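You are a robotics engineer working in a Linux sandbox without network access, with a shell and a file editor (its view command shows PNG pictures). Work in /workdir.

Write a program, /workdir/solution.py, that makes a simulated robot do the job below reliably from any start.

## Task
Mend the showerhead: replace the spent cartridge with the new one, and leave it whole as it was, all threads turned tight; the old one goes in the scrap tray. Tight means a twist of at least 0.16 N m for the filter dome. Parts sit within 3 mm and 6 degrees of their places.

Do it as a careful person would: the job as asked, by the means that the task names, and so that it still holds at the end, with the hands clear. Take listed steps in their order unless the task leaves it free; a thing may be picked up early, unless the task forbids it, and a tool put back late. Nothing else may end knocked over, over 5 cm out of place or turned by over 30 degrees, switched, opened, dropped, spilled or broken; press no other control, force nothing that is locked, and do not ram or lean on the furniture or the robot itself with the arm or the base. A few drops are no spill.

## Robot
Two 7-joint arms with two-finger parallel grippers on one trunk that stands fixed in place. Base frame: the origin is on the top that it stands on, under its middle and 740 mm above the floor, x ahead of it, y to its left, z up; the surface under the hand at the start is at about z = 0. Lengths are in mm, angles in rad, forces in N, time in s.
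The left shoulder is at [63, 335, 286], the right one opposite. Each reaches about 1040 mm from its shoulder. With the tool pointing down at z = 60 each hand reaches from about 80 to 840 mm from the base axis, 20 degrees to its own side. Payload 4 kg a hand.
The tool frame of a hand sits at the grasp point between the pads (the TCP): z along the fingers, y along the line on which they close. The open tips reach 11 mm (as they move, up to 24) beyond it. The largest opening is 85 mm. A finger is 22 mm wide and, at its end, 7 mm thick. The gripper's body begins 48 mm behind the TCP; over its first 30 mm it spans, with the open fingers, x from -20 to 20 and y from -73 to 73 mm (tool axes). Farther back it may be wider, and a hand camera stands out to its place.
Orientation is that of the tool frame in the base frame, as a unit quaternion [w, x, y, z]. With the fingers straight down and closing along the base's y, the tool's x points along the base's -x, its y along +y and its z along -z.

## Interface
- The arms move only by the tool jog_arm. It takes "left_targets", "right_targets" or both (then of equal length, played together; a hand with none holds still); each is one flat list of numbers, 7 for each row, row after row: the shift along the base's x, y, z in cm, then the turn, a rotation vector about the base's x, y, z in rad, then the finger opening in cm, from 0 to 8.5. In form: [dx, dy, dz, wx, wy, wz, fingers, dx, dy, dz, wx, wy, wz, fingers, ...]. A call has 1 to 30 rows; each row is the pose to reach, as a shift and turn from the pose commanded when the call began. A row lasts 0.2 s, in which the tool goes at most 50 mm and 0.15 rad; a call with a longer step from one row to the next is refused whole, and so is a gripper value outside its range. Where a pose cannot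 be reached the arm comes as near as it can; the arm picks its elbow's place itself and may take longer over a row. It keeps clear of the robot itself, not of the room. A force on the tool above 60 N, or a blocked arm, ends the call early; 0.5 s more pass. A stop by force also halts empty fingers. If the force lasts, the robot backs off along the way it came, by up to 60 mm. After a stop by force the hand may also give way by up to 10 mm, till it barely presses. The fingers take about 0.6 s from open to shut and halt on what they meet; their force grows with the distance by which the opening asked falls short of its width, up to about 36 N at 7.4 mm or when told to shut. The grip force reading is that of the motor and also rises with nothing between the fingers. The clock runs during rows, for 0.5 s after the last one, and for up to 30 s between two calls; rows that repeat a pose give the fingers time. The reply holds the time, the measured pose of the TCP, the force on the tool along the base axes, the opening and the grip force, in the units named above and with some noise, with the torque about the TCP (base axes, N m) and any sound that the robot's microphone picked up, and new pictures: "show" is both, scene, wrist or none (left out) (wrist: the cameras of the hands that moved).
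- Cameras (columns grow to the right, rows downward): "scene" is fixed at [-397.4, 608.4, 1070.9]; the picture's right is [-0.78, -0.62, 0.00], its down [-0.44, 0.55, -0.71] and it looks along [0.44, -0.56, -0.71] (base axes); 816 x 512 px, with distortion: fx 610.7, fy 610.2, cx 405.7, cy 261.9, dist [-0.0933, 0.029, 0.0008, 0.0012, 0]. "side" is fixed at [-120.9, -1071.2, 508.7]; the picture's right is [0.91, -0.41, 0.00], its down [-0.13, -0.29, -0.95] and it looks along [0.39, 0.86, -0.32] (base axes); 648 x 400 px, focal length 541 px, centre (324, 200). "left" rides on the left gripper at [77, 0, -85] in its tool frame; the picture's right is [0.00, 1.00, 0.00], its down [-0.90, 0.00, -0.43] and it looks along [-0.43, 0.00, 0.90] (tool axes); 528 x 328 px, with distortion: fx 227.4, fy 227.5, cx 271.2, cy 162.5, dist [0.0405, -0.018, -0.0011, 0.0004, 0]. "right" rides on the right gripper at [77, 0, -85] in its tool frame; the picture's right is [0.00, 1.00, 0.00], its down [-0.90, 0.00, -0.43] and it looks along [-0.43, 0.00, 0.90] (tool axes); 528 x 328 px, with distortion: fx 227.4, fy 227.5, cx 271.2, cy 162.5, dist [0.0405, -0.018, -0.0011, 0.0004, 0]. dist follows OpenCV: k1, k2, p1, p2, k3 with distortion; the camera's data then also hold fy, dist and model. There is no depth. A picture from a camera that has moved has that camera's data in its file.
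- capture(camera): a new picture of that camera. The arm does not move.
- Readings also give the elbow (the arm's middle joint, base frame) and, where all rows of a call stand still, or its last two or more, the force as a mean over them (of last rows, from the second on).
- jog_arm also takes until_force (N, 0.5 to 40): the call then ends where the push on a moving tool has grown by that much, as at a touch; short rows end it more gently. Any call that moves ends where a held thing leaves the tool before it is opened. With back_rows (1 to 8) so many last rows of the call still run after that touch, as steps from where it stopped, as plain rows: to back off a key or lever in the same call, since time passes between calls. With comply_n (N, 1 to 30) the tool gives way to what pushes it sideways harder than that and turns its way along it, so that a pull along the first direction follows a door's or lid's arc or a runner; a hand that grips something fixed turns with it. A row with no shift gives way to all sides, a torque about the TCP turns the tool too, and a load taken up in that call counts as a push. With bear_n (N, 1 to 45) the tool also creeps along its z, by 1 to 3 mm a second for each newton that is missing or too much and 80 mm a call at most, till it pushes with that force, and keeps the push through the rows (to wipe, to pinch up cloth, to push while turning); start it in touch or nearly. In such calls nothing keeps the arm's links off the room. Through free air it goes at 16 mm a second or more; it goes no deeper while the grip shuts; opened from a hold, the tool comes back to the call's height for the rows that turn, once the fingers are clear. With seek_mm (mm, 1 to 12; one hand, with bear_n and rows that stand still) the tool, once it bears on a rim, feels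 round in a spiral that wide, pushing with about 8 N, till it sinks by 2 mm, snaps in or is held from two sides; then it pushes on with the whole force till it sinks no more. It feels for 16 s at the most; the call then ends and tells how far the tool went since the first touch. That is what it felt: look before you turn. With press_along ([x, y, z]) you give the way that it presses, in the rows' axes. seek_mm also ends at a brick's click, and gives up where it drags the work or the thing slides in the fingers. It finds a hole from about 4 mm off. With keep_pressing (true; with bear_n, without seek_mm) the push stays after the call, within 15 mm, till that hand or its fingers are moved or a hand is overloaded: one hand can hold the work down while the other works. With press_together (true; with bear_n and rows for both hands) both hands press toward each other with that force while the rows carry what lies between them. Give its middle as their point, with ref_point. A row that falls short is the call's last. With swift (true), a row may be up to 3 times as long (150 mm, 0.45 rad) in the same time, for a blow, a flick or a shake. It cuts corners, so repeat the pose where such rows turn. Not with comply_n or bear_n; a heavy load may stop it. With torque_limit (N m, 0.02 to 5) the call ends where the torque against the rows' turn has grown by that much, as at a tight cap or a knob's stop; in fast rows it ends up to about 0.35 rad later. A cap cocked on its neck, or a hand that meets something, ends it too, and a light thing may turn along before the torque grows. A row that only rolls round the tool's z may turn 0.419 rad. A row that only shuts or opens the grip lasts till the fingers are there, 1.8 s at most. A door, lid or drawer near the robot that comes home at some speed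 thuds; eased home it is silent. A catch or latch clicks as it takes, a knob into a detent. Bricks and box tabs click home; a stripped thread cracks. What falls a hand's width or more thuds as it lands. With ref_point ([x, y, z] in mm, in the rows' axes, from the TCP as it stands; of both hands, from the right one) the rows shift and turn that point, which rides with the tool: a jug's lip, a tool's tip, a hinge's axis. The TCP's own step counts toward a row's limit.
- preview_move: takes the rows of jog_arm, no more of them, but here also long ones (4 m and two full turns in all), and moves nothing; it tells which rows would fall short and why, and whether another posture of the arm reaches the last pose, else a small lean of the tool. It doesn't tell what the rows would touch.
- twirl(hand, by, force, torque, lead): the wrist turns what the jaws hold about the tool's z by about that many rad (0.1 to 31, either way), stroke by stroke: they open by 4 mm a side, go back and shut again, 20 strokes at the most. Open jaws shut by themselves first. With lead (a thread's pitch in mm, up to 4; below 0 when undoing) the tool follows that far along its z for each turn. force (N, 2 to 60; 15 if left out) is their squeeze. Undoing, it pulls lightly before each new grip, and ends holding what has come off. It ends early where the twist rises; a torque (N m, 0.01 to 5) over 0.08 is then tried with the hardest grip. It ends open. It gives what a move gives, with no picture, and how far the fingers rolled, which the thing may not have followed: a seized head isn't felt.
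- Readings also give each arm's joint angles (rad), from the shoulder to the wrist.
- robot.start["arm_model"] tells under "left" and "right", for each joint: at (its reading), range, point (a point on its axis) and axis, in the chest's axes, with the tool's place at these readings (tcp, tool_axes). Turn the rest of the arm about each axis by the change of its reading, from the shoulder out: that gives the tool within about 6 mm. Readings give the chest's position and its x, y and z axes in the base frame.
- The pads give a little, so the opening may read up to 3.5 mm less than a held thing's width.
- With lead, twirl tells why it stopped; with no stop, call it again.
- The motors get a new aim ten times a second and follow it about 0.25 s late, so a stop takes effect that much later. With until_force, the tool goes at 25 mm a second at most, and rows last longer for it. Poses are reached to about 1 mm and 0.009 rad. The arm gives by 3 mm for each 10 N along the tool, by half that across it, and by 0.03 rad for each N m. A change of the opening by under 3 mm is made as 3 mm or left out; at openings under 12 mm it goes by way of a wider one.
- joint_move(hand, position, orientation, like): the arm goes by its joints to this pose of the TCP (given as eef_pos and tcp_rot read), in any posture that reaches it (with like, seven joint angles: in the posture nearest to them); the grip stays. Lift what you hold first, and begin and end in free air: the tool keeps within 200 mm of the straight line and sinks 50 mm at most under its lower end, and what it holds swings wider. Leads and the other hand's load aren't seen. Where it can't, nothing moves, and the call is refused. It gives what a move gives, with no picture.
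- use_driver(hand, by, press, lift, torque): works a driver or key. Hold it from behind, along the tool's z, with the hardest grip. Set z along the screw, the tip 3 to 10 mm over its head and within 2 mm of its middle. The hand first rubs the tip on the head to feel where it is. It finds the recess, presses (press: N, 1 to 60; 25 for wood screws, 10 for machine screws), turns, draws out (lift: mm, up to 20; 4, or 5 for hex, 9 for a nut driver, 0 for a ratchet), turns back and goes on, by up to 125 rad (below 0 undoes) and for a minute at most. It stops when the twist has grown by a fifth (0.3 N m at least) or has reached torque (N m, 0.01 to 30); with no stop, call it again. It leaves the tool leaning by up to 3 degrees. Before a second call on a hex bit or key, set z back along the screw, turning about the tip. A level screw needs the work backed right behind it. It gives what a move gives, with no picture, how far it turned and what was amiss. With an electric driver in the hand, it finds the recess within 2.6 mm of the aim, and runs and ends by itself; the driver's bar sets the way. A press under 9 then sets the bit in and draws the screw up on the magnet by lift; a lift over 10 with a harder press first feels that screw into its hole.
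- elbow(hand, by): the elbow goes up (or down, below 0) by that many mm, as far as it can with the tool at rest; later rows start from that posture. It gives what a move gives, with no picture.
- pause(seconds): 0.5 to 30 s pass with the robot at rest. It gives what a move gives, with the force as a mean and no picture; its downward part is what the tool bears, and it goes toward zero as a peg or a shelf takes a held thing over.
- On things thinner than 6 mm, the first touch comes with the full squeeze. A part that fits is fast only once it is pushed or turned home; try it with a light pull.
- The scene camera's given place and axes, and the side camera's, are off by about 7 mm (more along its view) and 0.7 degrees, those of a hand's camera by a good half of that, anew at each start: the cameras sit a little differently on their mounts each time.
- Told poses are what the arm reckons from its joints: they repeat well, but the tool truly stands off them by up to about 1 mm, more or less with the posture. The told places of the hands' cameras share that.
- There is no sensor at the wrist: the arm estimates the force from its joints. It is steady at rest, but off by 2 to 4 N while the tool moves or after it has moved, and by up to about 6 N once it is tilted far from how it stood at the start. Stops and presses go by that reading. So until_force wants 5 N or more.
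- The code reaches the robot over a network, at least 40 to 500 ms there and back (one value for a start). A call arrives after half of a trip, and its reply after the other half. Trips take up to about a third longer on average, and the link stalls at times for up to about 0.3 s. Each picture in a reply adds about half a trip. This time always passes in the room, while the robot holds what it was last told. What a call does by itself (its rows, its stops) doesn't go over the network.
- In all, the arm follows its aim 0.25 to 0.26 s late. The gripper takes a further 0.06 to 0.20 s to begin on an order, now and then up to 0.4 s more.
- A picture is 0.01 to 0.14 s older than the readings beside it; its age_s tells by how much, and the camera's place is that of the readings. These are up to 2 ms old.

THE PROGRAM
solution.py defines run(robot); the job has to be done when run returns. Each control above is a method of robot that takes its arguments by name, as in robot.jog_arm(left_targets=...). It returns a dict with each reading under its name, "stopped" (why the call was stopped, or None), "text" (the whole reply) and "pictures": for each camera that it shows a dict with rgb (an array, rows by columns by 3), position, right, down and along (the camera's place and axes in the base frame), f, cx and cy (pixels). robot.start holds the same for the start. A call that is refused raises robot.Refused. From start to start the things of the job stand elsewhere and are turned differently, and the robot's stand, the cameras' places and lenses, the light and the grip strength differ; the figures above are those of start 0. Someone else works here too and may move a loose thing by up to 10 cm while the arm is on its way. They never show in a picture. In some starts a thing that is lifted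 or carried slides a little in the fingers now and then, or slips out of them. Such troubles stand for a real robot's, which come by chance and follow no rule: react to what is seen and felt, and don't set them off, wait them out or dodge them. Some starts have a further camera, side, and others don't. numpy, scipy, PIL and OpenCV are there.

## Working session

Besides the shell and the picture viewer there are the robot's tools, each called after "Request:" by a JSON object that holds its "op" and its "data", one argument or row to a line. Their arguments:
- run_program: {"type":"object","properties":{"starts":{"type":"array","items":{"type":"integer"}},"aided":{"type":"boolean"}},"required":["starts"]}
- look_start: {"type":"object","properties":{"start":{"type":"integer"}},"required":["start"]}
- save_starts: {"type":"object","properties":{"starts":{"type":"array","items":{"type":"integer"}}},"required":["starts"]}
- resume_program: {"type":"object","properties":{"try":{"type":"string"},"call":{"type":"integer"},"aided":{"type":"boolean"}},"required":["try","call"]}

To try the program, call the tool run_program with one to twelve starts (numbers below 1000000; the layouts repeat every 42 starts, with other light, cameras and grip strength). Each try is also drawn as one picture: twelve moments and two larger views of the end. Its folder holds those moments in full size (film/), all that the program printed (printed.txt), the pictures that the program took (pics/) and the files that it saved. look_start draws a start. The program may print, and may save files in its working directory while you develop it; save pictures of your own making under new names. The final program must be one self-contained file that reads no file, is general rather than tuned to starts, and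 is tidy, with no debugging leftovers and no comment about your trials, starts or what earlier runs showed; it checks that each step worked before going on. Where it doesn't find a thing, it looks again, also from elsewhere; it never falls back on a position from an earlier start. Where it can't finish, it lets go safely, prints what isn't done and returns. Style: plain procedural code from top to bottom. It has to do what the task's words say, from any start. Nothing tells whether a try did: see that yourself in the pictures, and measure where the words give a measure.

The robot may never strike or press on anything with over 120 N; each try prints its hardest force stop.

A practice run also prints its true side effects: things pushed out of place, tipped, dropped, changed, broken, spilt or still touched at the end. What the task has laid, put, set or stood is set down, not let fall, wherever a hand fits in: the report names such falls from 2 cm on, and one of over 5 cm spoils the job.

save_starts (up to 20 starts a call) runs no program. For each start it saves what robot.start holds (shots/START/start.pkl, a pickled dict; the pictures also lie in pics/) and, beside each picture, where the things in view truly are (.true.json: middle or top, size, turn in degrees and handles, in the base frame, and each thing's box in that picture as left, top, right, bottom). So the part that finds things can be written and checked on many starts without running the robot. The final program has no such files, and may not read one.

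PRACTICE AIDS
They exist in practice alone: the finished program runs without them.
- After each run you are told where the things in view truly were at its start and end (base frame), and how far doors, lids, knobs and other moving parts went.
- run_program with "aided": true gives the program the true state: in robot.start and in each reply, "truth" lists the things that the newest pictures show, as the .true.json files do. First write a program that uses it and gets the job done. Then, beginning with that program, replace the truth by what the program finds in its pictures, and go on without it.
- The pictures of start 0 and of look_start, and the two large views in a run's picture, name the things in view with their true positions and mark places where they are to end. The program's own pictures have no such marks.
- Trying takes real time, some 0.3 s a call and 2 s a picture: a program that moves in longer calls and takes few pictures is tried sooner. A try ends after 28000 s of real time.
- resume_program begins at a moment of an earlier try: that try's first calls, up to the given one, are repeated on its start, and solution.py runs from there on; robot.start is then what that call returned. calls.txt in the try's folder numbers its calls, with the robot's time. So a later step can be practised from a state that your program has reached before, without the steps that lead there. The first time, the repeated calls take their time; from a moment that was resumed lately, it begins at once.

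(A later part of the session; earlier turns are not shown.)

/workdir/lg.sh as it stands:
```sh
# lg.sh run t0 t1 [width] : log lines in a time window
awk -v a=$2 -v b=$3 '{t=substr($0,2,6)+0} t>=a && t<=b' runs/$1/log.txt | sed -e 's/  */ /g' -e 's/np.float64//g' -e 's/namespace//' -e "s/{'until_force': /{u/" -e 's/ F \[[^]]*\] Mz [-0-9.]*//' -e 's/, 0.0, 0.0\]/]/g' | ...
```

Request:
{"op": "run_program", "data": {
  "starts": [47,66,71,73,76,77,78,79,80,81,82,83],
  "aided": true
}}

```text
start 47: the program ran to its end; ended at 824 s after 464 calls; force stops 0; side effects: none; picture: runs/026_start47/film.png
truly, at the start (base frame, mm): showerhead body middle [145.0, -49.0, 31.0], turned -35.0 degrees; new cartridge middle [41.0, -173.0, 33.0], turned 108.0 degrees; filter dome middle [145.0, -49.0, 94.0], turned -35.0 degrees; shower scrap top [77.0, 165.0, 4.0], turned -71.0 degrees; leaflet middle [373.0, -67.0, 133.0], turned -85.0 degrees
truly, at the end (base frame, mm): showerhead body middle [111.0, -116.0, 31.0], turned -47.0 degrees; new cartridge middle [111.0, -116.0, 61.0], turned 33.0 degrees; filter dome middle [111.0, -116.0, 94.0], turned 36.0 degrees; spent cartridge middle [76.0, 166.0, 37.0], turned 59.0 degrees; shower scrap top [77.0, 165.0, 4.0], turned -71.0 degrees
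The showerhead is mended.

start 66: the program ran to its end; ended at 604 s after 340 calls; force stops 0; side effects: none; picture: runs/026_start66/film.png
truly, at the start (base frame, mm): showerhead body middle [97.0, -172.0, 31.0], turned -69.0 degrees; new cartridge middle [245.0, -1.0, 33.0], turned 71.0 degrees; filter dome middle [97.0, -172.0, 94.0], turned -69.0 degrees; shower scrap top [74.0, 183.0, 4.0], turned -87.0 degrees; leaflet middle [440.0, -37.0, 133.0], turned -99.0 degrees
truly, at the end (base frame, mm): showerhead body middle [97.0, -182.0, 31.0], turned 74.0 degrees; new cartridge middle [97.0, -182.0, 61.0], turned -99.0 degrees; filter dome middle [97.0, -182.0, 94.0], turned -152.0 degrees; spent cartridge middle [72.0, 184.0, 37.0], turned -55.0 degrees; shower scrap top [74.0, 183.0, 4.0], turned -87.0 degrees
The showerhead is mended.

start 71: the program ran to its end; ended at 583 s after 347 calls; force stops 0; side effects: none; picture: runs/026_start71/film.png
truly, at the start (base frame, mm): showerhead body middle [243.0, 49.0, 31.0], turned -142.0 degrees; new cartridge middle [50.0, -151.0, 33.0], turned 83.0 degrees; filter dome middle [243.0, 49.0, 94.0], turned -142.0 degrees; shower scrap top [219.0, 238.0, 4.0], turned -102.0 degrees; leaflet middle [504.0, -86.0, 133.0], turned -101.0 degrees; scrap tray middle [219.0, 238.0, 15.0], turned -102.0 degrees
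truly, at the end (base frame, mm): showerhead body middle [244.0, 52.0, 31.0], turned -153.0 degrees; new cartridge middle [244.0, 52.0, 61.0], turned 48.0 degrees; filter dome middle [244.0, 52.0, 94.0], turned -65.0 degrees; spent cartridge middle [219.0, 221.0, 37.0], turned -134.0 degrees; shower scrap top [219.0, 238.0, 4.0], turned -102.0 degrees
the new slipped out of the fingers
The showerhead is mended.

start 73: the program ran to its end; ended at 686 s after 355 calls; force stops 0; side effects: none; picture: runs/026_start73/film.png
truly, at the start (base frame, mm): showerhead body middle [129.0, -185.0, 31.0], turned -80.0 degrees; new cartridge middle [196.0, -394.0, 33.0], turned -46.0 degrees; filter dome middle [129.0, -185.0, 94.0], turned -80.0 degrees; shower scrap top [189.0, 70.0, 4.0], turned -118.0 degrees; leaflet middle [407.0, -299.0, 133.0], turned -85.0 degrees
truly, at the end (base frame, mm): showerhead body middle [128.0, -191.0, 31.0], turned -97.0 degrees; new cartridge middle [128.0, -191.0, 61.0], turned -33.0 degrees; filter dome middle [128.0, -191.0, 94.0], turned 56.0 degrees; spent cartridge middle [189.0, 71.0, 37.0], turned -49.0 degrees; shower scrap top [189.0, 70.0, 4.0], turned -118.0 degrees
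the dome slipped out of the fingers
The showerhead is mended.

start 76: the program ran to its end; ended at 600 s after 317 calls; force stops 0; side effects: none; picture: runs/026_start76/film.png
truly, at the start (base frame, mm): showerhead body middle [71.0, 143.0, 31.0], turned 47.0 degrees; new cartridge middle [170.0, 282.0, 33.0], turned 45.0 degrees; filter dome middle [71.0, 143.0, 94.0], turned 47.0 degrees; shower scrap top [90.0, -169.0, 4.0], turned 119.0 degrees
truly, at the end (base frame, mm): showerhead body middle [69.0, 146.0, 31.0], turned 43.0 degrees; new cartridge middle [69.0, 146.0, 61.0], turned 70.0 degrees; filter dome middle [69.0, 146.0, 94.0], turned 114.0 degrees; spent cartridge middle [98.0, -165.0, 37.0], turned -64.0 degrees; shower scrap top [90.0, -169.0, 4.0], turned 119.0 degrees
The showerhead is mended.

start 77: the program ran to its end; ended at 608 s after 309 calls; force stops 0; side effects: none; picture: runs/026_start77/film.png
truly, at the start (base frame, mm): showerhead body middle [183.0, -176.0, 31.0], turned -103.0 degrees; new cartridge middle [178.0, -337.0, 33.0], turned 79.0 degrees; filter dome middle [183.0, -176.0, 94.0], turned -103.0 degrees; shower scrap top [158.0, 51.0, 4.0], turned -50.0 degrees; leaflet middle [503.0, -142.0, 133.0], turned -101.0 degrees
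truly, at the end (base frame, mm): showerhead body middle [185.0, -180.0, 31.0], turned -101.0 degrees; new cartridge middle [185.0, -180.0, 61.0], turned 68.0 degrees; filter dome middle [185.0, -180.0, 94.0], turned 32.0 degrees; spent cartridge middle [157.0, 50.0, 37.0], turned 136.0 degrees; shower scrap top [158.0, 51.0, 4.0], turned -50.0 degrees
The showerhead is mended.

start 78: the program ran to its end; ended at 513 s after 305 calls; force stops 0; side effects: none; picture: runs/026_start78/film.png
truly, at the start (base frame, mm): showerhead body middle [174.0, -145.0, 31.0], turned -47.0 degrees; new cartridge middle [231.0, 5.0, 33.0], turned -165.0 degrees; filter dome middle [174.0, -145.0, 94.0], turned -47.0 degrees; shower scrap top [188.0, 141.0, 4.0], turned -85.0 degrees; leaflet middle [457.0, -19.0, 133.0], turned -89.0 degrees
truly, at the end (base frame, mm): showerhead body middle [176.0, -152.0, 31.0], turned -59.0 degrees; new cartridge middle [176.0, -152.0, 61.0], turned 139.0 degrees; filter dome middle [176.0, -152.0, 94.0], turned 43.0 degrees; spent cartridge middle [193.0, 119.0, 37.0], turned 56.0 degrees; shower scrap top [188.0, 141.0, 4.0], turned -85.0 degrees
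The showerhead is mended.

start 79: the program ran to its end; ended at 932 s after 593 calls; force stops 0; side effects: none; picture: runs/026_start79/film.png
truly, at the start (base frame, mm): showerhead body middle [201.0, -182.0, 31.0], turned -148.0 degrees; new cartridge middle [210.0, -52.0, 33.0], turned -150.0 degrees; filter dome middle [201.0, -182.0, 94.0], turned -148.0 degrees; shower scrap top [110.0, 167.0, 4.0], turned -89.0 degrees; leaflet middle [399.0, -1.0, 133.0], turned -92.0 degrees
truly, at the end (base frame, mm): showerhead body middle [372.0, -340.0, 31.0], turned -158.0 degrees; new cartridge middle [372.0, -339.0, 61.0], turned 158.0 degrees; strainer cap middle [373.0, -340.0, 91.0], turned -139.0 degrees; filter dome middle [372.0, -340.0, 94.0], turned -173.0 degrees; spent cartridge middle [111.0, 171.0, 25.0], turned -60.0 degrees; shower scrap top [110.0, 167.0, 4.0], turned -89.0 degrees; leaflet middle [399.0, -1.0, 133.0], turned -92.0 degrees
the spent slipped out of the fingers
the left arm fell short: stopped in row 6 (left hand): the held thing left the tool; the commanded pose is now
the fingers did not close on the body
the left arm fell short: stopped in row 3 (left hand): the held thing left the tool; the commanded pose is now
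the body came up with the spent
the dome is no longer between the fingers
The showerhead is mended.

start 80: the program ran to its end; ended at 598 s after 350 calls; force stops 0; side effects: none; picture: runs/026_start80/film.png
truly, at the start (base frame, mm): showerhead body middle [153.0, -59.0, 31.0], turned -137.0 degrees; new cartridge middle [136.0, -249.0, 33.0], turned -172.0 degrees; filter dome middle [153.0, -59.0, 94.0], turned -137.0 degrees; shower scrap top [153.0, 158.0, 4.0], turned -109.0 degrees; leaflet middle [448.0, -22.0, 133.0], turned -80.0 degrees
truly, at the end (base frame, mm): showerhead body middle [156.0, -64.0, 31.0], turned 54.0 degrees; new cartridge middle [156.0, -64.0, 61.0], turned 34.0 degrees; filter dome middle [156.0, -64.0, 94.0], turned 141.0 degrees; spent cartridge middle [153.0, 157.0, 37.0], turned -168.0 degrees; shower scrap top [153.0, 158.0, 4.0], turned -109.0 degrees
The showerhead is mended.

start 81: the program ran to its end; ended at 483 s after 302 calls; force stops 0; side effects: none; picture: runs/026_start81/film.png
truly, at the start (base frame, mm): showerhead body middle [289.0, 190.0, 31.0], turned -118.0 degrees; new cartridge middle [174.0, 136.0, 33.0], turned 137.0 degrees; filter dome middle [289.0, 190.0, 94.0], turned -118.0 degrees; shower scrap top [372.0, 458.0, 4.0], turned -170.0 degrees; leaflet middle [482.0, 76.0, 133.0], turned -134.0 degrees; scrap tray middle [372.0, 458.0, 15.0], turned -170.0 degrees
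truly, at the end (base frame, mm): showerhead body middle [288.0, 193.0, 31.0], turned -118.0 degrees; new cartridge middle [288.0, 194.0, 61.0], turned 141.0 degrees; filter dome middle [288.0, 193.0, 94.0], turned -35.0 degrees; shower scrap top [372.0, 458.0, 4.0], turned -170.0 degrees; leaflet middle [482.0, 76.0, 133.0], turned -134.0 degrees
The showerhead is mended.
the right arm fell short: stopped in row 10 (right hand): the arm was blocked (upper arm on something outside)

start 82: the program ran to its end; ended at 593 s after 320 calls; force stops 0; side effects: none; picture: runs/026_start82/film.png
truly, at the start (base frame, mm): showerhead body middle [77.0, 165.0, 31.0], turned 60.0 degrees; new cartridge middle [243.0, 168.0, 33.0], turned -169.0 degrees; filter dome middle [77.0, 165.0, 94.0], turned 60.0 degrees; shower scrap top [181.0, -70.0, 4.0], turned 60.0 degrees; scrap tray middle [181.0, -70.0, 15.0], turned 60.0 degrees
truly, at the end (base frame, mm): showerhead body middle [75.0, 167.0, 31.0], turned 51.0 degrees; new cartridge middle [75.0, 167.0, 61.0], turned -179.0 degrees; strainer cap middle [75.0, 166.0, 91.0], turned 36.0 degrees; filter dome middle [75.0, 167.0, 94.0], turned 92.0 degrees; spent cartridge middle [180.0, -73.0, 37.0], turned 60.0 degrees; shower scrap top [181.0, -70.0, 4.0], turned 60.0 degrees
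the right arm fell short: stopped in row 4 (right hand): the arm was blocked (arm near the robot's body); the 
The showerhead is mended.

start 83: the program ran to its end; ended at 535 s after 293 calls; force stops 0; side effects: none; picture: runs/026_start83/film.png
truly, at the start (base frame, mm): showerhead body middle [29.0, -150.0, 31.0], turned -66.0 degrees; new cartridge middle [251.0, -223.0, 33.0], turned 32.0 degrees; filter dome middle [29.0, -150.0, 94.0], turned -66.0 degrees; shower scrap top [152.0, 52.0, 4.0], turned -123.0 degrees; leaflet middle [419.0, -36.0, 133.0], turned -90.0 degrees
truly, at the end (base frame, mm): showerhead body middle [29.0, -153.0, 31.0], turned -74.0 degrees; new cartridge middle [29.0, -153.0, 61.0], turned 24.0 degrees; filter dome middle [29.0, -153.0, 94.0], turned 29.0 degrees; spent cartridge middle [153.0, 53.0, 37.0], turned -53.0 degrees; shower scrap top [152.0, 52.0, 4.0], turned -123.0 degrees
The showerhead is mended.
```

```bash
cd /workdir && grep -n 'PRINT\|> hold_body\|> shift_body\|count_askew\|> lose' runs/026_start79/log.txt | cut -c1-200; echo; grep -n -B6 -A3 'blocked' runs/026_start81/log.txt | cut -c1-330 | sed 's/  */ /g'; echo; grep -n -B6 -A3 'blocked' runs/026_start82/log.txt | cut -c1-330| sed 's/  */ /g'
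```

```text
156:[ 212.3] > hold_body spent
160:[ 212.3] > shift_body
173:[ 226.8] > hold_body spent
202:[ 261.5] > lose spent
205:[ 261.5] PRINT the spent slipped out of the fingers
257:[ 309.6] > count_askew spent
258:[ 309.6] < count_askew None 0.0s
273:[ 315.8] > shift_body
285:[ 340.8] PRINT the left arm fell short: stopped in row 6 (left hand): the held thing left the tool; the commanded pose is now the measured one
305:[ 348.7] > shift_body
314:[ 357.9] PRINT the fingers did not close on the body
334:[ 366.1] > shift_body
343:[ 375.6] PRINT the fingers did not close on the body
363:[ 382.3] > shift_body
373:[ 393.9] PRINT the left arm fell short: stopped in row 3 (left hand): the held thing left the tool; the commanded pose is now the measured one
393:[ 402.1] > shift_body
412:[ 416.4] > shift_body
431:[ 429.9] > shift_body
450:[ 446.7] > shift_body
469:[ 460.7] > shift_body
517:[ 514.5] PRINT the body came up with the spent
533:[ 520.8] > hold_body spent
561:[ 555.0] > lose spent
564:[ 555.0] PRINT the spent slipped out of the fingers
611:[ 589.1] > lose spent
614:[ 589.1] PRINT the spent slipped out of the fingers
796:[ 720.5] PRINT the dome is no longer between the fingers
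953:[ 915.2] > lose spent
962:[ 921.0] PRINT The showerhead is mended.

403-[ 480.4] > release_body
404-[ 480.4] < release_body None 0.0s
405-[ 480.4] < recover None 0.0s
406-[ 480.4] > park left
407-[ 480.4] < park True 0.0s
408-[ 480.4] > park right
409:[ 483.1] jog_ r 13 [290.1 44.5 324.1 0.84 -0.1 ] w 85.1 F [-2.4, -1.8, 1.6] Mz -0.29 stopped in row 10 (right hand): the arm was blocked (upper arm on some the right upper arm leant on something, up to 26 N
410:[ 483.1] PRINT the right arm fell short: stopped in row 10 (right hand): the arm was blocked (upper arm on something outside); the commanded pose is now the measured one

262-[ 310.6] > release_body
263-[ 312.9] jog_ r 3 [ 69. 169.1 51. -0.53 -0.89] w 78.4 F [-0.8, 1.8, -3.5] Mz -0.03 
264-[ 312.9] > park left
265-[ 318.9] jog_ l 20 [ 10.5 615.8 359.7 1.74 0. ] w 85.2 F [-1.7, 1.6, 0.9] Mz -0.06 
266-[ 322.5] join l 0 [ 9.7 616.3 360. 1.74 -0. ] w 85.2 F [-0.3, 1.0, 0.6] Mz -0.05 
267-[ 322.5] < park True 0.2s
268:[ 324.4] jog_ r 4 [ 68.5 169.9 126.9 -0.52 -0.89] w 78.8 F [-2.0, -0.9, -2.5] Mz 0.25 stopped in row 4 (right hand): the arm was blocked (arm near the robot
269:[ 324.4] PRINT the right arm fell short: stopped in row 4 (right hand): the arm was blocked (arm near the robot's body); the commanded pose is now the measured one
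270-[ 324.4] > recover
271-[ 326.7] paus r 0 {'seconds': 1.5} [ 69. 169.2 124.2 -0.53 -0.89] w 78.4 F [-1.2, 0.3, -1.0] Mz 0.2 
272-[ 328.3] jog_ r 3 [ 69. 169.1 124.2 -0.53 -0.89] w 85.2 F [-1.2, 0.2, -1.1] Mz 0.2 
```

View /workdir/runs/026_start81/film.png

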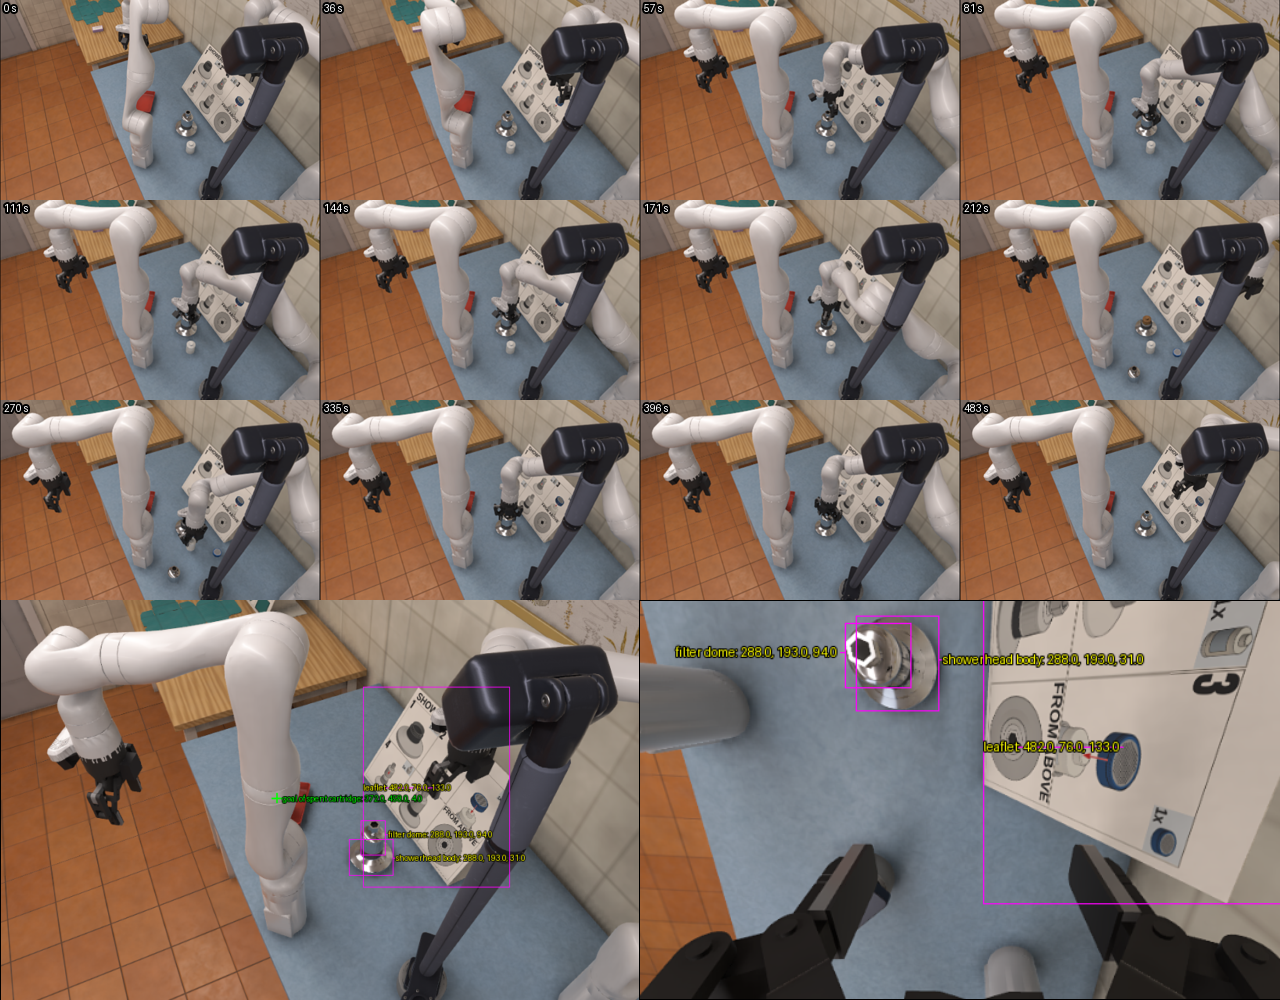

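```bash
cd /workdir && ls runs/026_start81 runs/026_start81/film | head -30; tail -5 runs/026_start81/calls.txt | cut -c1-400; grep -c . runs/026_start81/calls.txt; ./lg.sh 026_start81 440 490 170
```

```text
runs/026_start81:
calls.txt
film
film.png
log.pkl
log.txt
pics
printed.txt
solution.py

runs/026_start81/film:
00_0s.png
01_36s.png
02_57s.png
03_81s.png
04_111s.png
05_144s.png
06_171s.png
07_212s.png
08_270s.png
09_335s.png
10_396s.png
11_483s.png
298 479.6 s jog_arm
299 479.6 s preview_move
300 480.4 s jog_arm
301 480.6 s preview_move
302 483.1 s jog_arm
302
[ 440.7] jog_ r 3 [289.5 192. 86.9 2.15 -0. ] w 76.4 
[ 441.7] jog_ r 2 [289.5 192.4 107.3 2.15 -0. ] w 76.4 
[ 442.8] jog_ r 2 [289.5 192.4 107.3 2.66 -0. ] w 76.4 
[ 445.3] jog_ r 9 {u6} [289.5 192. 86.9 2.65 0. ] w 76.4 stopped in row 9 (right hand): the force on the tool changed by as muc
[ 447.3] jog_ r 3 [289.5 192.5 86.9 2.65 0. ] w 55.7 
[ 448.9] jog_ r 5 {'bear_n': 16, 'keep_pressing': True} [289.5 192.5 86.9 2.65 0. ] w 55.7 
[ 448.9] > twist_after
[ 449.6] jog_ r 1 {'bear_n': 20, 'keep_pressing': True} [289.5 192.5 86.8 2.65 0. ] w 55.7 
[ 450.9] paus r 0 {'seconds': 0.7} [289.5 192.5 86.8 2.65 0. ] w 55.7 
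[ 450.9] < twist_after -0.28 0.0s
[ 450.9] > twist_after 0.12
[ 452.4] jog_ r 5 {'bear_n': 20, 'keep_pressing': True} [289.4 192.5 87. 2.54 0. ] w 55.7 
[ 453.6] paus r 0 {'seconds': 0.7} [289.4 192.5 87. 2.54 0. ] w 55.7 
[ 453.6] < twist_after -0.01 0.0s
[ 454.8] jog_ r 25 {'bear_n': 16, 'torque_limit': 0.3} [288.7 192. 86.9 2.37 -0. ] w 54.3 stopped in row 3 (right hand): the torque grew by the amount asked; th
[ 456.1] jog_ r 3 [289.9 192.1 86.9 2.38 -0. ] w 76.0 
[ 457.1] jog_ r 2 [289.6 192.5 106.8 2.38 -0. ] w 76.0 
[ 457.9] jog_ r 1 [289.6 192.7 106.9 2.65 -0. ] w 76.0 
[ 460.4] jog_ r 9 {u6} [289.2 192.2 86.7 2.65 -0. ] w 76.0 stopped in row 9 (right hand): the force on the tool changed by as muc
[ 461.9] jog_ r 3 [289.1 192.1 86.7 2.65 -0. ] w 56.0 
[ 463.4] jog_ r 5 {'bear_n': 16, 'keep_pressing': True} [289.2 192.1 86.6 2.65 -0. ] w 56.0 
[ 463.4] > twist_after
[ 464.2] jog_ r 1 {'bear_n': 20, 'keep_pressing': True} [289.2 192.1 86.6 2.65 -0. ] w 56.0 
[ 465.4] paus r 0 {'seconds': 0.7} [289.2 192.1 86.6 2.65 -0. ] w 56.0 
[ 465.4] < twist_after -0.14 0.0s
[ 465.4] > twist_after 0.12
[ 467.0] jog_ r 5 {'bear_n': 20, 'keep_pressing': True} [289. 192.8 86.7 2.56 -0. ] w 56.0 
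[ 468.2] paus r 0 {'seconds': 0.7} [289. 192.8 86.7 2.56 -0. ] w 56.0 
[ 468.2] < twist_after 0.17 0.0s
[ 468.2] > twist_after 0.06
[ 469.4] jog_ r 3 {'bear_n': 20, 'keep_pressing': True} [289.2 192.6 86.7 2.5 0. ] w 56.0 
[ 470.6] paus r 0 {'seconds': 0.7} [289.1 192.7 86.7 2.5 0. ] w 56.0 
[ 470.6] < twist_after 0.38 0.0s
[ 472.2] jog_ r 3 [289.2 193.1 86.7 2.48 -0. ] w 76.4 
[ 473.1] jog_ r 2 [288.9 191.5 94.5 2.47 0. ] w 76.4 
[ 473.1] < tighten None 0.4s
[ 473.1] > lose spent
[ 473.1] < lose None 0.0s
[ 473.1] > search spent
[ 476.1] jog_ r 12 [327.8 377.4 193.4 1.31 -0.4 ] w 85.1 
[ 476.1] OBS#44 r spent spent[349.2, 456.2, 37.0] err[0.2, 1.2] tilt0 tray[373.2, 458.5, 15.0, 0.2, 0.0] err[1.2, 0.5] tilt0 lost stack ['new', 'cap', 'dome'] 0.2s
[ 476.1] < search None 0.2s
[ 476.1] PRINT The showerhead is mended.
[ 476.1] > recover
[ 478.4] paus r 0 {'seconds': 1.5} [327.8 376.5 193.7 1.31 -0.4 ] w 85.1 
[ 479.6] jog_ r 3 [327.8 376.5 193.7 1.31 -0.4 ] w 85.1 
[ 480.4] jog_ r 1 [328. 376. 199. 1.31 -0.4 ] w 85.1 
[ 480.4] > release_body
[ 480.4] < release_body None 0.0s
[ 480.4] < recover None 0.0s
[ 483.1] jog_ r 13 [290.1 44.5 324.1 0.84 -0.1 ] w 85.1 stopped in row 10 (right hand): the arm was blocked (upper arm on some the right upper arm leant on something, up 
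[ 483.1] PRINT the right arm fell short: stopped in row 10 (right hand): the arm was blocked (upper arm on something outside); the commanded pose is now the measured one
```

```bash
cd /workdir && ./lg.sh 026_start79 205 420 190
```

```text
[ 205.1] jog_ l 7 [ 220.1 -349.7 49. -1.83 0. ] w 40.8 
[ 205.1] OBS#21 l table lost stack ['spent'] 0.1s
[ 207.9] jog_ l 18 {u6} [ 220.3 -350.7 25.9 -1.83 0.01] w 40.8 stopped in row 10 (left hand): the force on the tool changed by as muc
[ 209.3] jog_ l 3 [ 219.7 -350.5 25.7 -1.83 0.01] w 57.3 
[ 210.7] jog_ l 3 [ 220.6 -350.2 71. -1.83 0. ] w 57.3 
[ 212.3] jog_ l 3 [ 220.8 -350.2 71.1 -1.83 0. ] w 85.1 
[ 212.3] OBS#22 l cap cap[219.1, -351.0, 7.0] err[0.1, 0.0] tilt0 lost stack ['spent'] 0.1s
[ 212.3] < set_down None 0.2s
[ 212.3] > release_body
[ 212.3] < release_body None 0.0s
[ 212.3] > hold_body spent
[ 212.3] < hold_body False 0.0s
[ 212.3] > release_body
[ 212.3] < release_body None 0.0s
[ 212.3] > shift_body
[ 215.3] jog_ l 7 [ 202.4 -182.8 127.4 -2.1 -0. ] w 78.1 
[ 215.3] OBS#23 l body body[202.6, -182.7, 31.0] err[0.6, 0.3] tilt0 new[210.4, -52.1, 33.0] err[0.4, -0.1] tilt0 lost stack ['spent'] 0.2s
[ 218.9] jog_ l 13 {u10} [ 202.2 -182.6 66.7 -2.1 -0. ] w 78.1 
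[ 220.1] jog_ l 3 {u10} [ 202.3 -182.8 55.2 -2.09 0.01] w 78.1 
[ 220.1] OBS#24 l None body[202.6, -182.3, 31.0] err[0.6, 0.7] tilt0 lost stack ['spent'] 0.1s
[ 222.0] jog_ l 3 [ 201.9 -182.3 55.3 -2.09 0.01] w 56.0 
[ 223.8] jog_ l 6 [ 180.4 -221.3 55.4 -2.09 0.01] w 56.0 
[ 225.2] jog_ l 3 [ 180.4 -221.8 55.6 -2.09 0.01] w 78.7 
[ 226.8] jog_ l 4 [ 179.9 -222.1 127.3 -2.09 0.01] w 78.7 
[ 226.8] < shift_body None 0.7s
[ 226.8] > hold_body spent
[ 231.8] jog_ l 19 [349.6 330.7 360. 0. -0. ] w 78.7 
[ 235.7] jog_ r 14 [ 184.7 -226.4 126.9 -0.78 0.85] w 78.4 
[ 238.9] jog_ r 13 {u10} [ 186.4 -227.2 63.6 -0.79 0.85] w 78.4 
[ 240.1] jog_ r 3 {u10} [ 185.6 -226.5 51.6 -0.79 0.85] w 78.4 
[ 242.0] jog_ r 3 [ 185.5 -226.7 51.7 -0.78 0.85] w 54.4 
[ 242.0] < hold_body True 0.6s
[ 242.0] > plan_move spent tray
[ 242.0] preview failed {'left': [178.04, -217.69, 89.27, -4.19, 0.3]} left hand would fall short: row 21, 22, 23, 24, 25, 26, 27, 28, 29, 30 (row 21: the arm would meet the robot's body; sh
[ 242.0] preview failed {'left': [176.52, -219.21, 89.27, -3.67, 0.3]} left hand would fall short: row 24, 25, 26, 27, 28, 29, 30 (row 24: the arm would meet the robot's body; short by 3.0 m
[ 242.0] preview failed {'left': [176.45, -214.94, 89.51, -4.19, 0.55]} left hand would fall short: row 23 (row 23: the arm would meet the other arm; short by 11.0 mm and 5.445 rad; another 
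[ 242.0] preview failed {'left': [173.77, -217.62, 89.51, -3.67, 0.55]} left hand would fall short: row 25, 26, 27, 28, 29, 30 (row 25: the arm would meet the other arm; short by 7.0 mm and 
[ 242.0] < plan_move None 1.0s
[ 242.0] > plan_move spent table
[ 242.0] < plan_move (hand='left', grasp=array([ 178.04, -217.69, 89.27, -1.05, -0.3 ]), rise=45, pitch=0, goal='table') 0.5s
[ 242.0] > take spent
[ 249.5] jog_ l 19 [ 180.1 -217.5 134.3 -1.04 -0.3 ] w 63.7 
[ 249.5] OBS#25 l body body[180.1, -221.3, 31.0] err[0.1, 0.7] tilt0 lost stack ['spent'] 0.1s
[ 249.5] < shows_seated True 0.1s
[ 251.9] jog_ l 7 {u10} [ 177.3 -217.6 100.8 -1.05 -0.3 ] w 63.7 
[ 253.1] jog_ l 3 {u10} [ 178. -217.4 94.3 -1.05 -0.3 ] w 65.3 
[ 253.1] OBS#26 l None body[180.1, -221.3, 31.0] err[0.1, 0.7] tilt0 lost stack ['spent'] 0.1s
[ 255.4] jog_ l 3 [ 177.2 -216.9 93.1 -1.06 -0.3 ] w 40.8 
[ 259.4] jog_ l 17 [ 177.8 -217.3 155.3 -1.05 -0.3 ] w 40.8 
[ 259.4] < take True 0.4s
[ 259.4] > set_down table
[ 261.5] > lose spent
[ 261.5] < lose None 0.0s
[ 261.5] jog_ l 16 [ 238.9 -232.9 271. -1.02 -0.3 ] w 31.7 stopped in row 5 (left hand): the held thing left the tool; the comman
[ 261.5] PRINT the spent slipped out of the fingers
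[ 261.5] > recover
[ 263.6] paus l 0 {'seconds': 1.5} [ 239. -232.9 270.9 -1.02 -0.3 ] w 31.7 
[ 266.0] jog_ l 3 [ 238.3 -233.8 271.2 -1.02 -0.3 ] w 51.5 
[ 266.0] > release_body
[ 267.4] jog_ r 3 [ 185.8 -227. 51.8 -0.79 0.85] w 78.1 
[ 271.1] jog_ l 14 [349.8 331.5 359.9 -0. 0. ] w 51.5 
[ 272.6] jog_ r 4 [ 185.4 -226.8 170. -0.79 0.84] w 78.1 
[ 272.6] < release_body None 0.2s
[ 272.6] < recover None 0.2s
[ 272.6] > search spent
[ 274.8] jog_ r 6 [ 300. -295. 193.8 -0.79 0.41] w 84.8 
[ 274.8] OBS#27 r spent body[177.6, -219.3, 31.0] err[-2.4, 2.7] tilt0 cap[218.8, -351.5, 7.0] err[-0.2, -0.5] tilt0 dome[15.1, -169.0, 41.5] err[-3.9, 2.0] tilt0 new[208.9, -48.3, 33.0] err
[ 274.8] < shows_seated False 0.1s
[ 280.3] jog_ r 20 [ 249.9 -380.5 192.7 1.39 0.4 ] w 84.8 
[ 283.5] jog_ r 12 [ 200.5 -166.6 193.7 2.09 0.4 ] w 84.8 
[ 283.5] OBS#28 r spent body[180.7, -223.8, 31.0] err[0.7, -1.8] tilt0 lost {'spent'} stack [] 0.3s
[ 283.5] < shows_seated False 0.1s
[ 289.2] jog_ r 20 [ 231. -352.4 217. 0.23 0.4 ] w 84.8 
[ 293.4] jog_ r 17 [ 472.9 -324.4 238.7 -1.04 0.4 ] w 84.8 
[ 293.4] OBS#29 r spent body[174.7, -218.6, 31.0] err[-5.3, 3.4] tilt0 cap[217.3, -351.5, 7.0] err[-1.7, -0.5] tilt0 new[205.9, -47.6, 33.0] err[-4.1, 4.4] tilt0 lost {'spent'} stack [] 0.2s
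[ 293.4] < shows_seated False 0.0s
[ 298.9] jog_ r 20 [ 175.1 -111.1 239.2 1.46 0.41] w 84.8 
[ 300.5] jog_ r 5 [191.3 30.2 239.9 2.09 0.39] w 84.8 
[ 300.5] OBS#30 r spent body[181.5, -226.1, 31.0] err[1.5, -4.1] tilt0 dome[16.6, -173.5, 41.5] err[-2.4, -2.5] tilt0 new[210.2, -52.5, 33.0] err[0.2, -0.5] tilt0 lost {'spent'} stack [] 0.2
[ 300.5] < shows_seated False 0.0s
[ 305.7] jog_ r 19 [ 159.5 -264.3 239.8 -0.26 0.4 ] w 84.8 
[ 305.7] OBS#31 r spent body[179.4, -220.2, 31.0] err[-0.6, 1.8] tilt0 dome[15.9, -169.0, 41.5] err[-3.1, 2.0] tilt0 new[209.5, -48.8, 33.0] err[-0.5, 3.2] tilt0 tray[110.2, 174.8, 15.0, -1.
[ 305.7] < shows_seated False 0.1s
[ 309.6] jog_ r 13 [ 242.8 -417.1 259.9 -1.84 0. ] w 84.8 
[ 309.6] OBS#32 r spent body[179.4, -217.9, 31.0] err[-0.6, 4.1] tilt0 cap[218.8, -350.0, 7.0] err[-0.2, 1.0] tilt0 new[209.5, -47.3, 33.0] err[-0.5, 4.7] tilt0 lost {'spent'} stack [] 0.2s
[ 309.6] < shows_seated False 0.1s
[ 309.6] > count_askew spent
[ 309.6] < count_askew None 0.0s
[ 309.6] < search None 3.4s
[ 309.6] > inspect
[ 315.0] jog_ r 20 [ 181.8 -221.2 218.4 0.67 -0.01] w 84.8 
[ 315.8] jog_ r 1 [ 179. -216.8 210.5 0.78 0. ] w 84.8 
[ 315.8] OBS#33 r body body[179.6, -222.3, 31.0] err[-0.4, -0.3] tilt0 cap[218.8, -352.3, 7.0] err[-0.2, -1.3] tilt0 dome[15.9, -169.7, 41.5] err[-3.1, 1.3] tilt0 lost stack ['spent'] 0.1s
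[ 315.8] < inspect None 0.4s
[ 315.8] > plan_move spent tray
[ 315.8] < plan_move None 0.0s
[ 315.8] > plan_move spent table
[ 315.8] < plan_move None 0.0s
[ 315.8] > release_body
[ 315.8] < release_body None 0.0s
[ 315.8] > shift_body
[ 322.4] jog_ r 20 [ 10.6 -616.4 359.5 -1.74 -0.01] w 84.8 
[ 326.3] join r 0 [ 10.2 -615.7 360.5 -1.74 0. ] w 84.8 
[ 331.4] jog_ l 19 [ 179.1 -222.7 137.7 -0.78 0. ] w 78.7 
[ 331.4] OBS#34 l body body[179.9, -221.0, 31.0] err[-0.1, 1.0] tilt0 dome[17.4, -169.0, 41.5] err[-1.6, 2.0] tilt0 lost stack ['spent'] 0.2s
[ 335.2] jog_ l 14 {u10} [ 180.6 -221. 70.8 -0.79 0. ] w 78.7 
[ 336.6] jog_ l 3 {u10} [ 179.8 -222.1 69.3 -0.79 -0.01] w 79.2 stopped in row 3 (left hand): the force on the tool changed by as much
[ 336.6] OBS#35 l None body[179.7, -220.9, 31.0] err[-0.3, 1.1] tilt0 lost stack ['spent'] 0.1s
[ 338.6] jog_ l 3 [ 177.6 -223.5 74.9 -0.79 -0. ] w 57.6 
[ 340.8] jog_ l 6 [ 160.7 -188.8 73.5 -0.79 -0.01] w 44.5 stopped in row 6 (left hand): the held thing left the tool; the comman
[ 340.8] PRINT the left arm fell short: stopped in row 6 (left hand): the held thing left the tool; the commanded pose is now the measured one
[ 340.8] > recover
[ 342.9] paus l 0 {'seconds': 1.5} [ 162. -188.5 72.9 -0.78 -0.01] w 47.7 
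[ 344.5] jog_ l 3 [ 162. -188.6 72.9 -0.78 -0.01] w 67.5 
[ 346.8] jog_ l 4 [ 161.7 -188.3 199.5 -0.79 -0.01] w 67.5 
[ 346.8] > release_body
[ 346.8] < release_body None 0.0s
[ 346.8] < recover None 0.0s
[ 346.8] > inspect
[ 348.7] jog_ l 2 [ 180.1 -220.8 210.7 -0.79 0. ] w 85.1 
[ 348.7] OBS#36 l body body[177.9, -208.2, 31.0] err[-0.1, 0.8] tilt0 dome[18.9, -169.7, 41.5] err[-0.1, 1.3] tilt0 new[211.7, -50.3, 33.0] err[1.7, 1.7] tilt0 lost stack ['spent'] 0.2s
[ 348.7] < inspect None 0.2s
[ 348.7] > plan_move spent tray
[ 348.7] < plan_move None 0.0s
[ 348.7] > plan_move spent table
[ 348.7] < plan_move None 0.0s
[ 348.7] > release_body
[ 348.7] < release_body None 0.0s
[ 348.7] > shift_body
[ 351.0] jog_ l 3 [ 177.9 -207.7 137.7 -0.79 0. ] w 78.4 
[ 351.0] OBS#37 l body body[177.4, -208.3, 31.0] err[-0.6, 0.7] tilt0 lost stack ['spent'] 0.2s
[ 354.7] jog_ l 14 {u10} [ 177.4 -208.6 71. -0.79 0. ] w 78.4 
[ 356.0] jog_ l 3 {u10} [ 176.6 -209. 71.3 -0.79 -0. ] w 78.4 stopped in row 3 (left hand): the force on the tool changed by as much
[ 356.0] OBS#38 l None body[177.2, -208.2, 31.0] err[-0.8, 0.8] tilt0 lost stack ['spent'] 0.1s
[ 357.9] jog_ l 3 [ 177.9 -209.1 73.3 -0.79 -0. ] w 47.7 
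[ 357.9] PRINT the fingers did not close on the body
[ 357.9] > recover
[ 360.0] paus l 0 {'seconds': 1.5} [ 177.9 -209.1 73.3 -0.79 -0. ] w 47.7 
[ 361.6] jog_ l 3 [ 177.1 -208.5 71.4 -0.79 -0. ] w 67.5 
[ 363.9] jog_ l 4 [ 177.2 -209. 197.7 -0.79 -0.01] w 67.5 
[ 363.9] > release_body
[ 363.9] < release_body None 0.0s
[ 363.9] < recover None 0.0s
[ 363.9] > inspect
[ 366.1] jog_ l 1 [ 176.4 -208.1 211.4 -0.79 0. ] w 85.1 
[ 366.1] OBS#39 l body body[177.7, -208.5, 31.0] err[-0.3, 0.5] tilt0 dome[18.1, -169.7, 41.5] err[-0.9, 1.3] tilt0 new[211.7, -51.0, 33.0] err[1.7, 1.0] tilt0 lost stack ['spent'] 0.2s
[ 366.1] < inspect None 0.2s
[ 366.1] > plan_move spent tray
[ 366.1] < plan_move None 0.0s
[ 366.1] > plan_move spent table
[ 366.1] < plan_move None 0.0s
[ 366.1] > release_body
[ 366.1] < release_body None 0.0s
[ 366.1] > shift_body
[ 368.8] jog_ l 5 [ 178.5 -208.6 137.9 -1.31 0. ] w 78.4 
[ 368.8] OBS#40 l body body[177.6, -208.2, 31.0] err[-0.4, 0.8] tilt0 new[210.5, -52.3, 33.0] err[0.5, -0.3] tilt0 lost stack ['spent'] 0.2s
[ 372.5] jog_ l 14 {u10} [ 177.2 -208.6 71.3 -1.31 -0.01] w 78.4 
[ 373.7] jog_ l 3 {u10} [ 177.4 -208.4 71.3 -1.31 -0.01] w 78.4 stopped in row 3 (left hand): the force on the tool changed by as much
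[ 373.7] OBS#41 l None body[177.5, -207.7, 31.0] err[-0.5, 1.3] tilt0 lost stack ['spent'] 0.1s
[ 375.6] jog_ l 3 [ 176.1 -208.6 73.9 -1.31 -0. ] w 49.6 
[ 375.6] PRINT the fingers did not close on the body
[ 375.6] > recover
[ 377.7] paus l 0 {'seconds': 1.5} [ 177.1 -209.1 73.1 -1.3 -0. ] w 48.0 
[ 379.3] jog_ l 3 [ 177.5 -208.3 71.4 -1.3 -0. ] w 68.0 
[ 380.8] jog_ l 4 [ 177. -208.3 199.7 -1.3 -0. ] w 68.0 
[ 380.8] > release_body
[ 380.8] < release_body None 0.0s
[ 380.8] < recover None 0.0s
[ 380.8] > inspect
[ 382.3] jog_ l 1 [ 178. -208. 209.4 -1.31 -0. ] w 84.8 
[ 382.3] OBS#42 l body body[177.3, -209.1, 31.0] err[0.3, -0.1] tilt0 dome[17.4, -171.2, 41.5] err[-1.6, -0.2] tilt0 new[211.2, -52.3, 33.0] err[1.2, -0.3] tilt0 lost stack ['spent'] 0.2s
[ 382.3] < inspect None 0.2s
[ 382.3] > plan_move spent tray
[ 382.3] < plan_move None 0.0s
[ 382.3] > plan_move spent table
[ 382.3] < plan_move None 0.0s
[ 382.3] > release_body
[ 382.3] < release_body None 0.0s
[ 382.3] > shift_body
[ 385.0] jog_ l 5 [ 177.4 -209. 138.8 -1.83 0. ] w 78.1 
[ 385.0] OBS#43 l body body[177.7, -208.8, 31.0] err[0.7, 0.2] tilt0 dome[17.9, -169.6, 41.5] err[-1.1, 1.4] tilt0 new[211.2, -50.8, 33.0] err[1.2, 1.2] tilt0 lost stack ['spent'] 0.2s
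[ 388.8] jog_ l 14 {u10} [ 177.6 -209. 71.2 -1.83 0. ] w 78.1 
[ 390.0] jog_ l 3 {u10} [ 177.2 -209. 71. -1.83 0. ] w 78.1 stopped in row 3 (left hand): the force on the tool changed by as much
[ 390.0] OBS#44 l None body[177.9, -208.3, 31.0] err[0.9, 0.7] tilt0 lost stack ['spent'] 0.1s
[ 391.9] jog_ l 3 [ 175.8 -209.7 75.3 -1.83 -0.01] w 53.6 
[ 393.9] jog_ l 6 [ 170.6 -191.1 74. -1.83 -0. ] w 46.7 stopped in row 3 (left hand): the held thing left the tool; the comman
[ 393.9] PRINT the left arm fell short: stopped in row 3 (left hand): the held thing left the tool; the commanded pose is now the measured one
[ 393.9] > recover
[ 396.0] paus l 0 {'seconds': 1.5} [ 170.6 -191.1 74. -1.83 -0. ] w 46.7 
[ 397.6] jog_ l 3 [ 170.6 -191.2 74. -1.83 -0. ] w 66.9 
[ 399.9] jog_ l 4 [ 170.6 -190.3 199.3 -1.83 -0.01] w 66.9 
[ 399.9] > release_body
[ 399.9] < release_body None 0.0s
[ 399.9] < recover None 0.0s
[ 399.9] > inspect
[ 402.1] jog_ l 1 [ 177.5 -208.7 210.7 -1.83 0. ] w 85.1 
[ 402.1] OBS#45 l body body[167.9, -201.3, 31.0] err[-0.1, 0.7] tilt0 dome[18.5, -170.3, 41.5] err[-0.5, 0.7] tilt0 new[211.2, -50.8, 33.0] err[1.2, 1.2] tilt0 lost stack ['spent'] 0.2s
[ 402.1] < inspect None 0.2s
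[ 402.1] > plan_move spent tray
[ 402.1] < plan_move None 0.0s
[ 402.1] > plan_move spent table
[ 402.1] < plan_move None 0.0s
[ 402.1] > release_body
[ 402.1] < release_body None 0.0s
[ 402.1] > shift_body
[ 404.5] jog_ l 3 [ 167.7 -202. 138.8 -1.83 0. ] w 78.4 
[ 404.5] OBS#46 l body body[168.5, -200.9, 31.0] err[0.5, 1.1] tilt0 dome[17.8, -169.3, 41.5] err[-1.2, 1.7] tilt0 new[211.2, -52.3, 33.0] err[1.2, -0.3] tilt0 lost stack ['spent'] 0.2s
[ 408.3] jog_ l 14 {u10} [ 168.9 -201.1 70.3 -1.83 0. ] w 78.4 
[ 409.7] jog_ l 3 {u10} [ 169.2 -201. 66.4 -1.84 -0.01] w 78.4 stopped in row 3 (left hand): the force on the tool changed by as much
[ 409.7] OBS#47 l None body[168.6, -200.7, 31.0] err[0.6, 1.3] tilt0 lost stack ['spent'] 0.1s
[ 411.6] jog_ l 3 [ 168.6 -200.8 69.3 -1.84 -0.01] w 54.1 
[ 413.4] jog_ l 6 [ 147.3 -162.9 67.4 -1.84 -0.01] w 54.1 
[ 415.0] jog_ l 3 [ 146.4 -161.5 67. -1.84 -0. ] w 78.1 
[ 416.4] jog_ l 4 [ 146.7 -161.6 146.8 -1.84 -0. ] w 78.1 
[ 416.4] < shift_body None 1.0s
[ 416.4] > plan_move spent tray
[ 416.4] < plan_move None 0.0s
[ 416.4] > plan_move spent table
[ 416.4] < plan_move None 0.0s
[ 416.4] > release_body
[ 416.4] < release_body None 0.0s
[ 416.4] > shift_body
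[ 417.8] jog_ l 1 [ 145.6 -161.6 138. -1.84 -0. ] w 78.1 
[ 417.8] OBS#48 l body body[146.4, -165.4, 31.0] err[0.4, 0.6] tilt0 dome[18.0, -169.9, 41.5] err[-1.0, 1.1] tilt0 new[210.2, -52.4, 33.0] err[0.2, -0.4] tilt0 lost stack ['spent'] 0.2s
```

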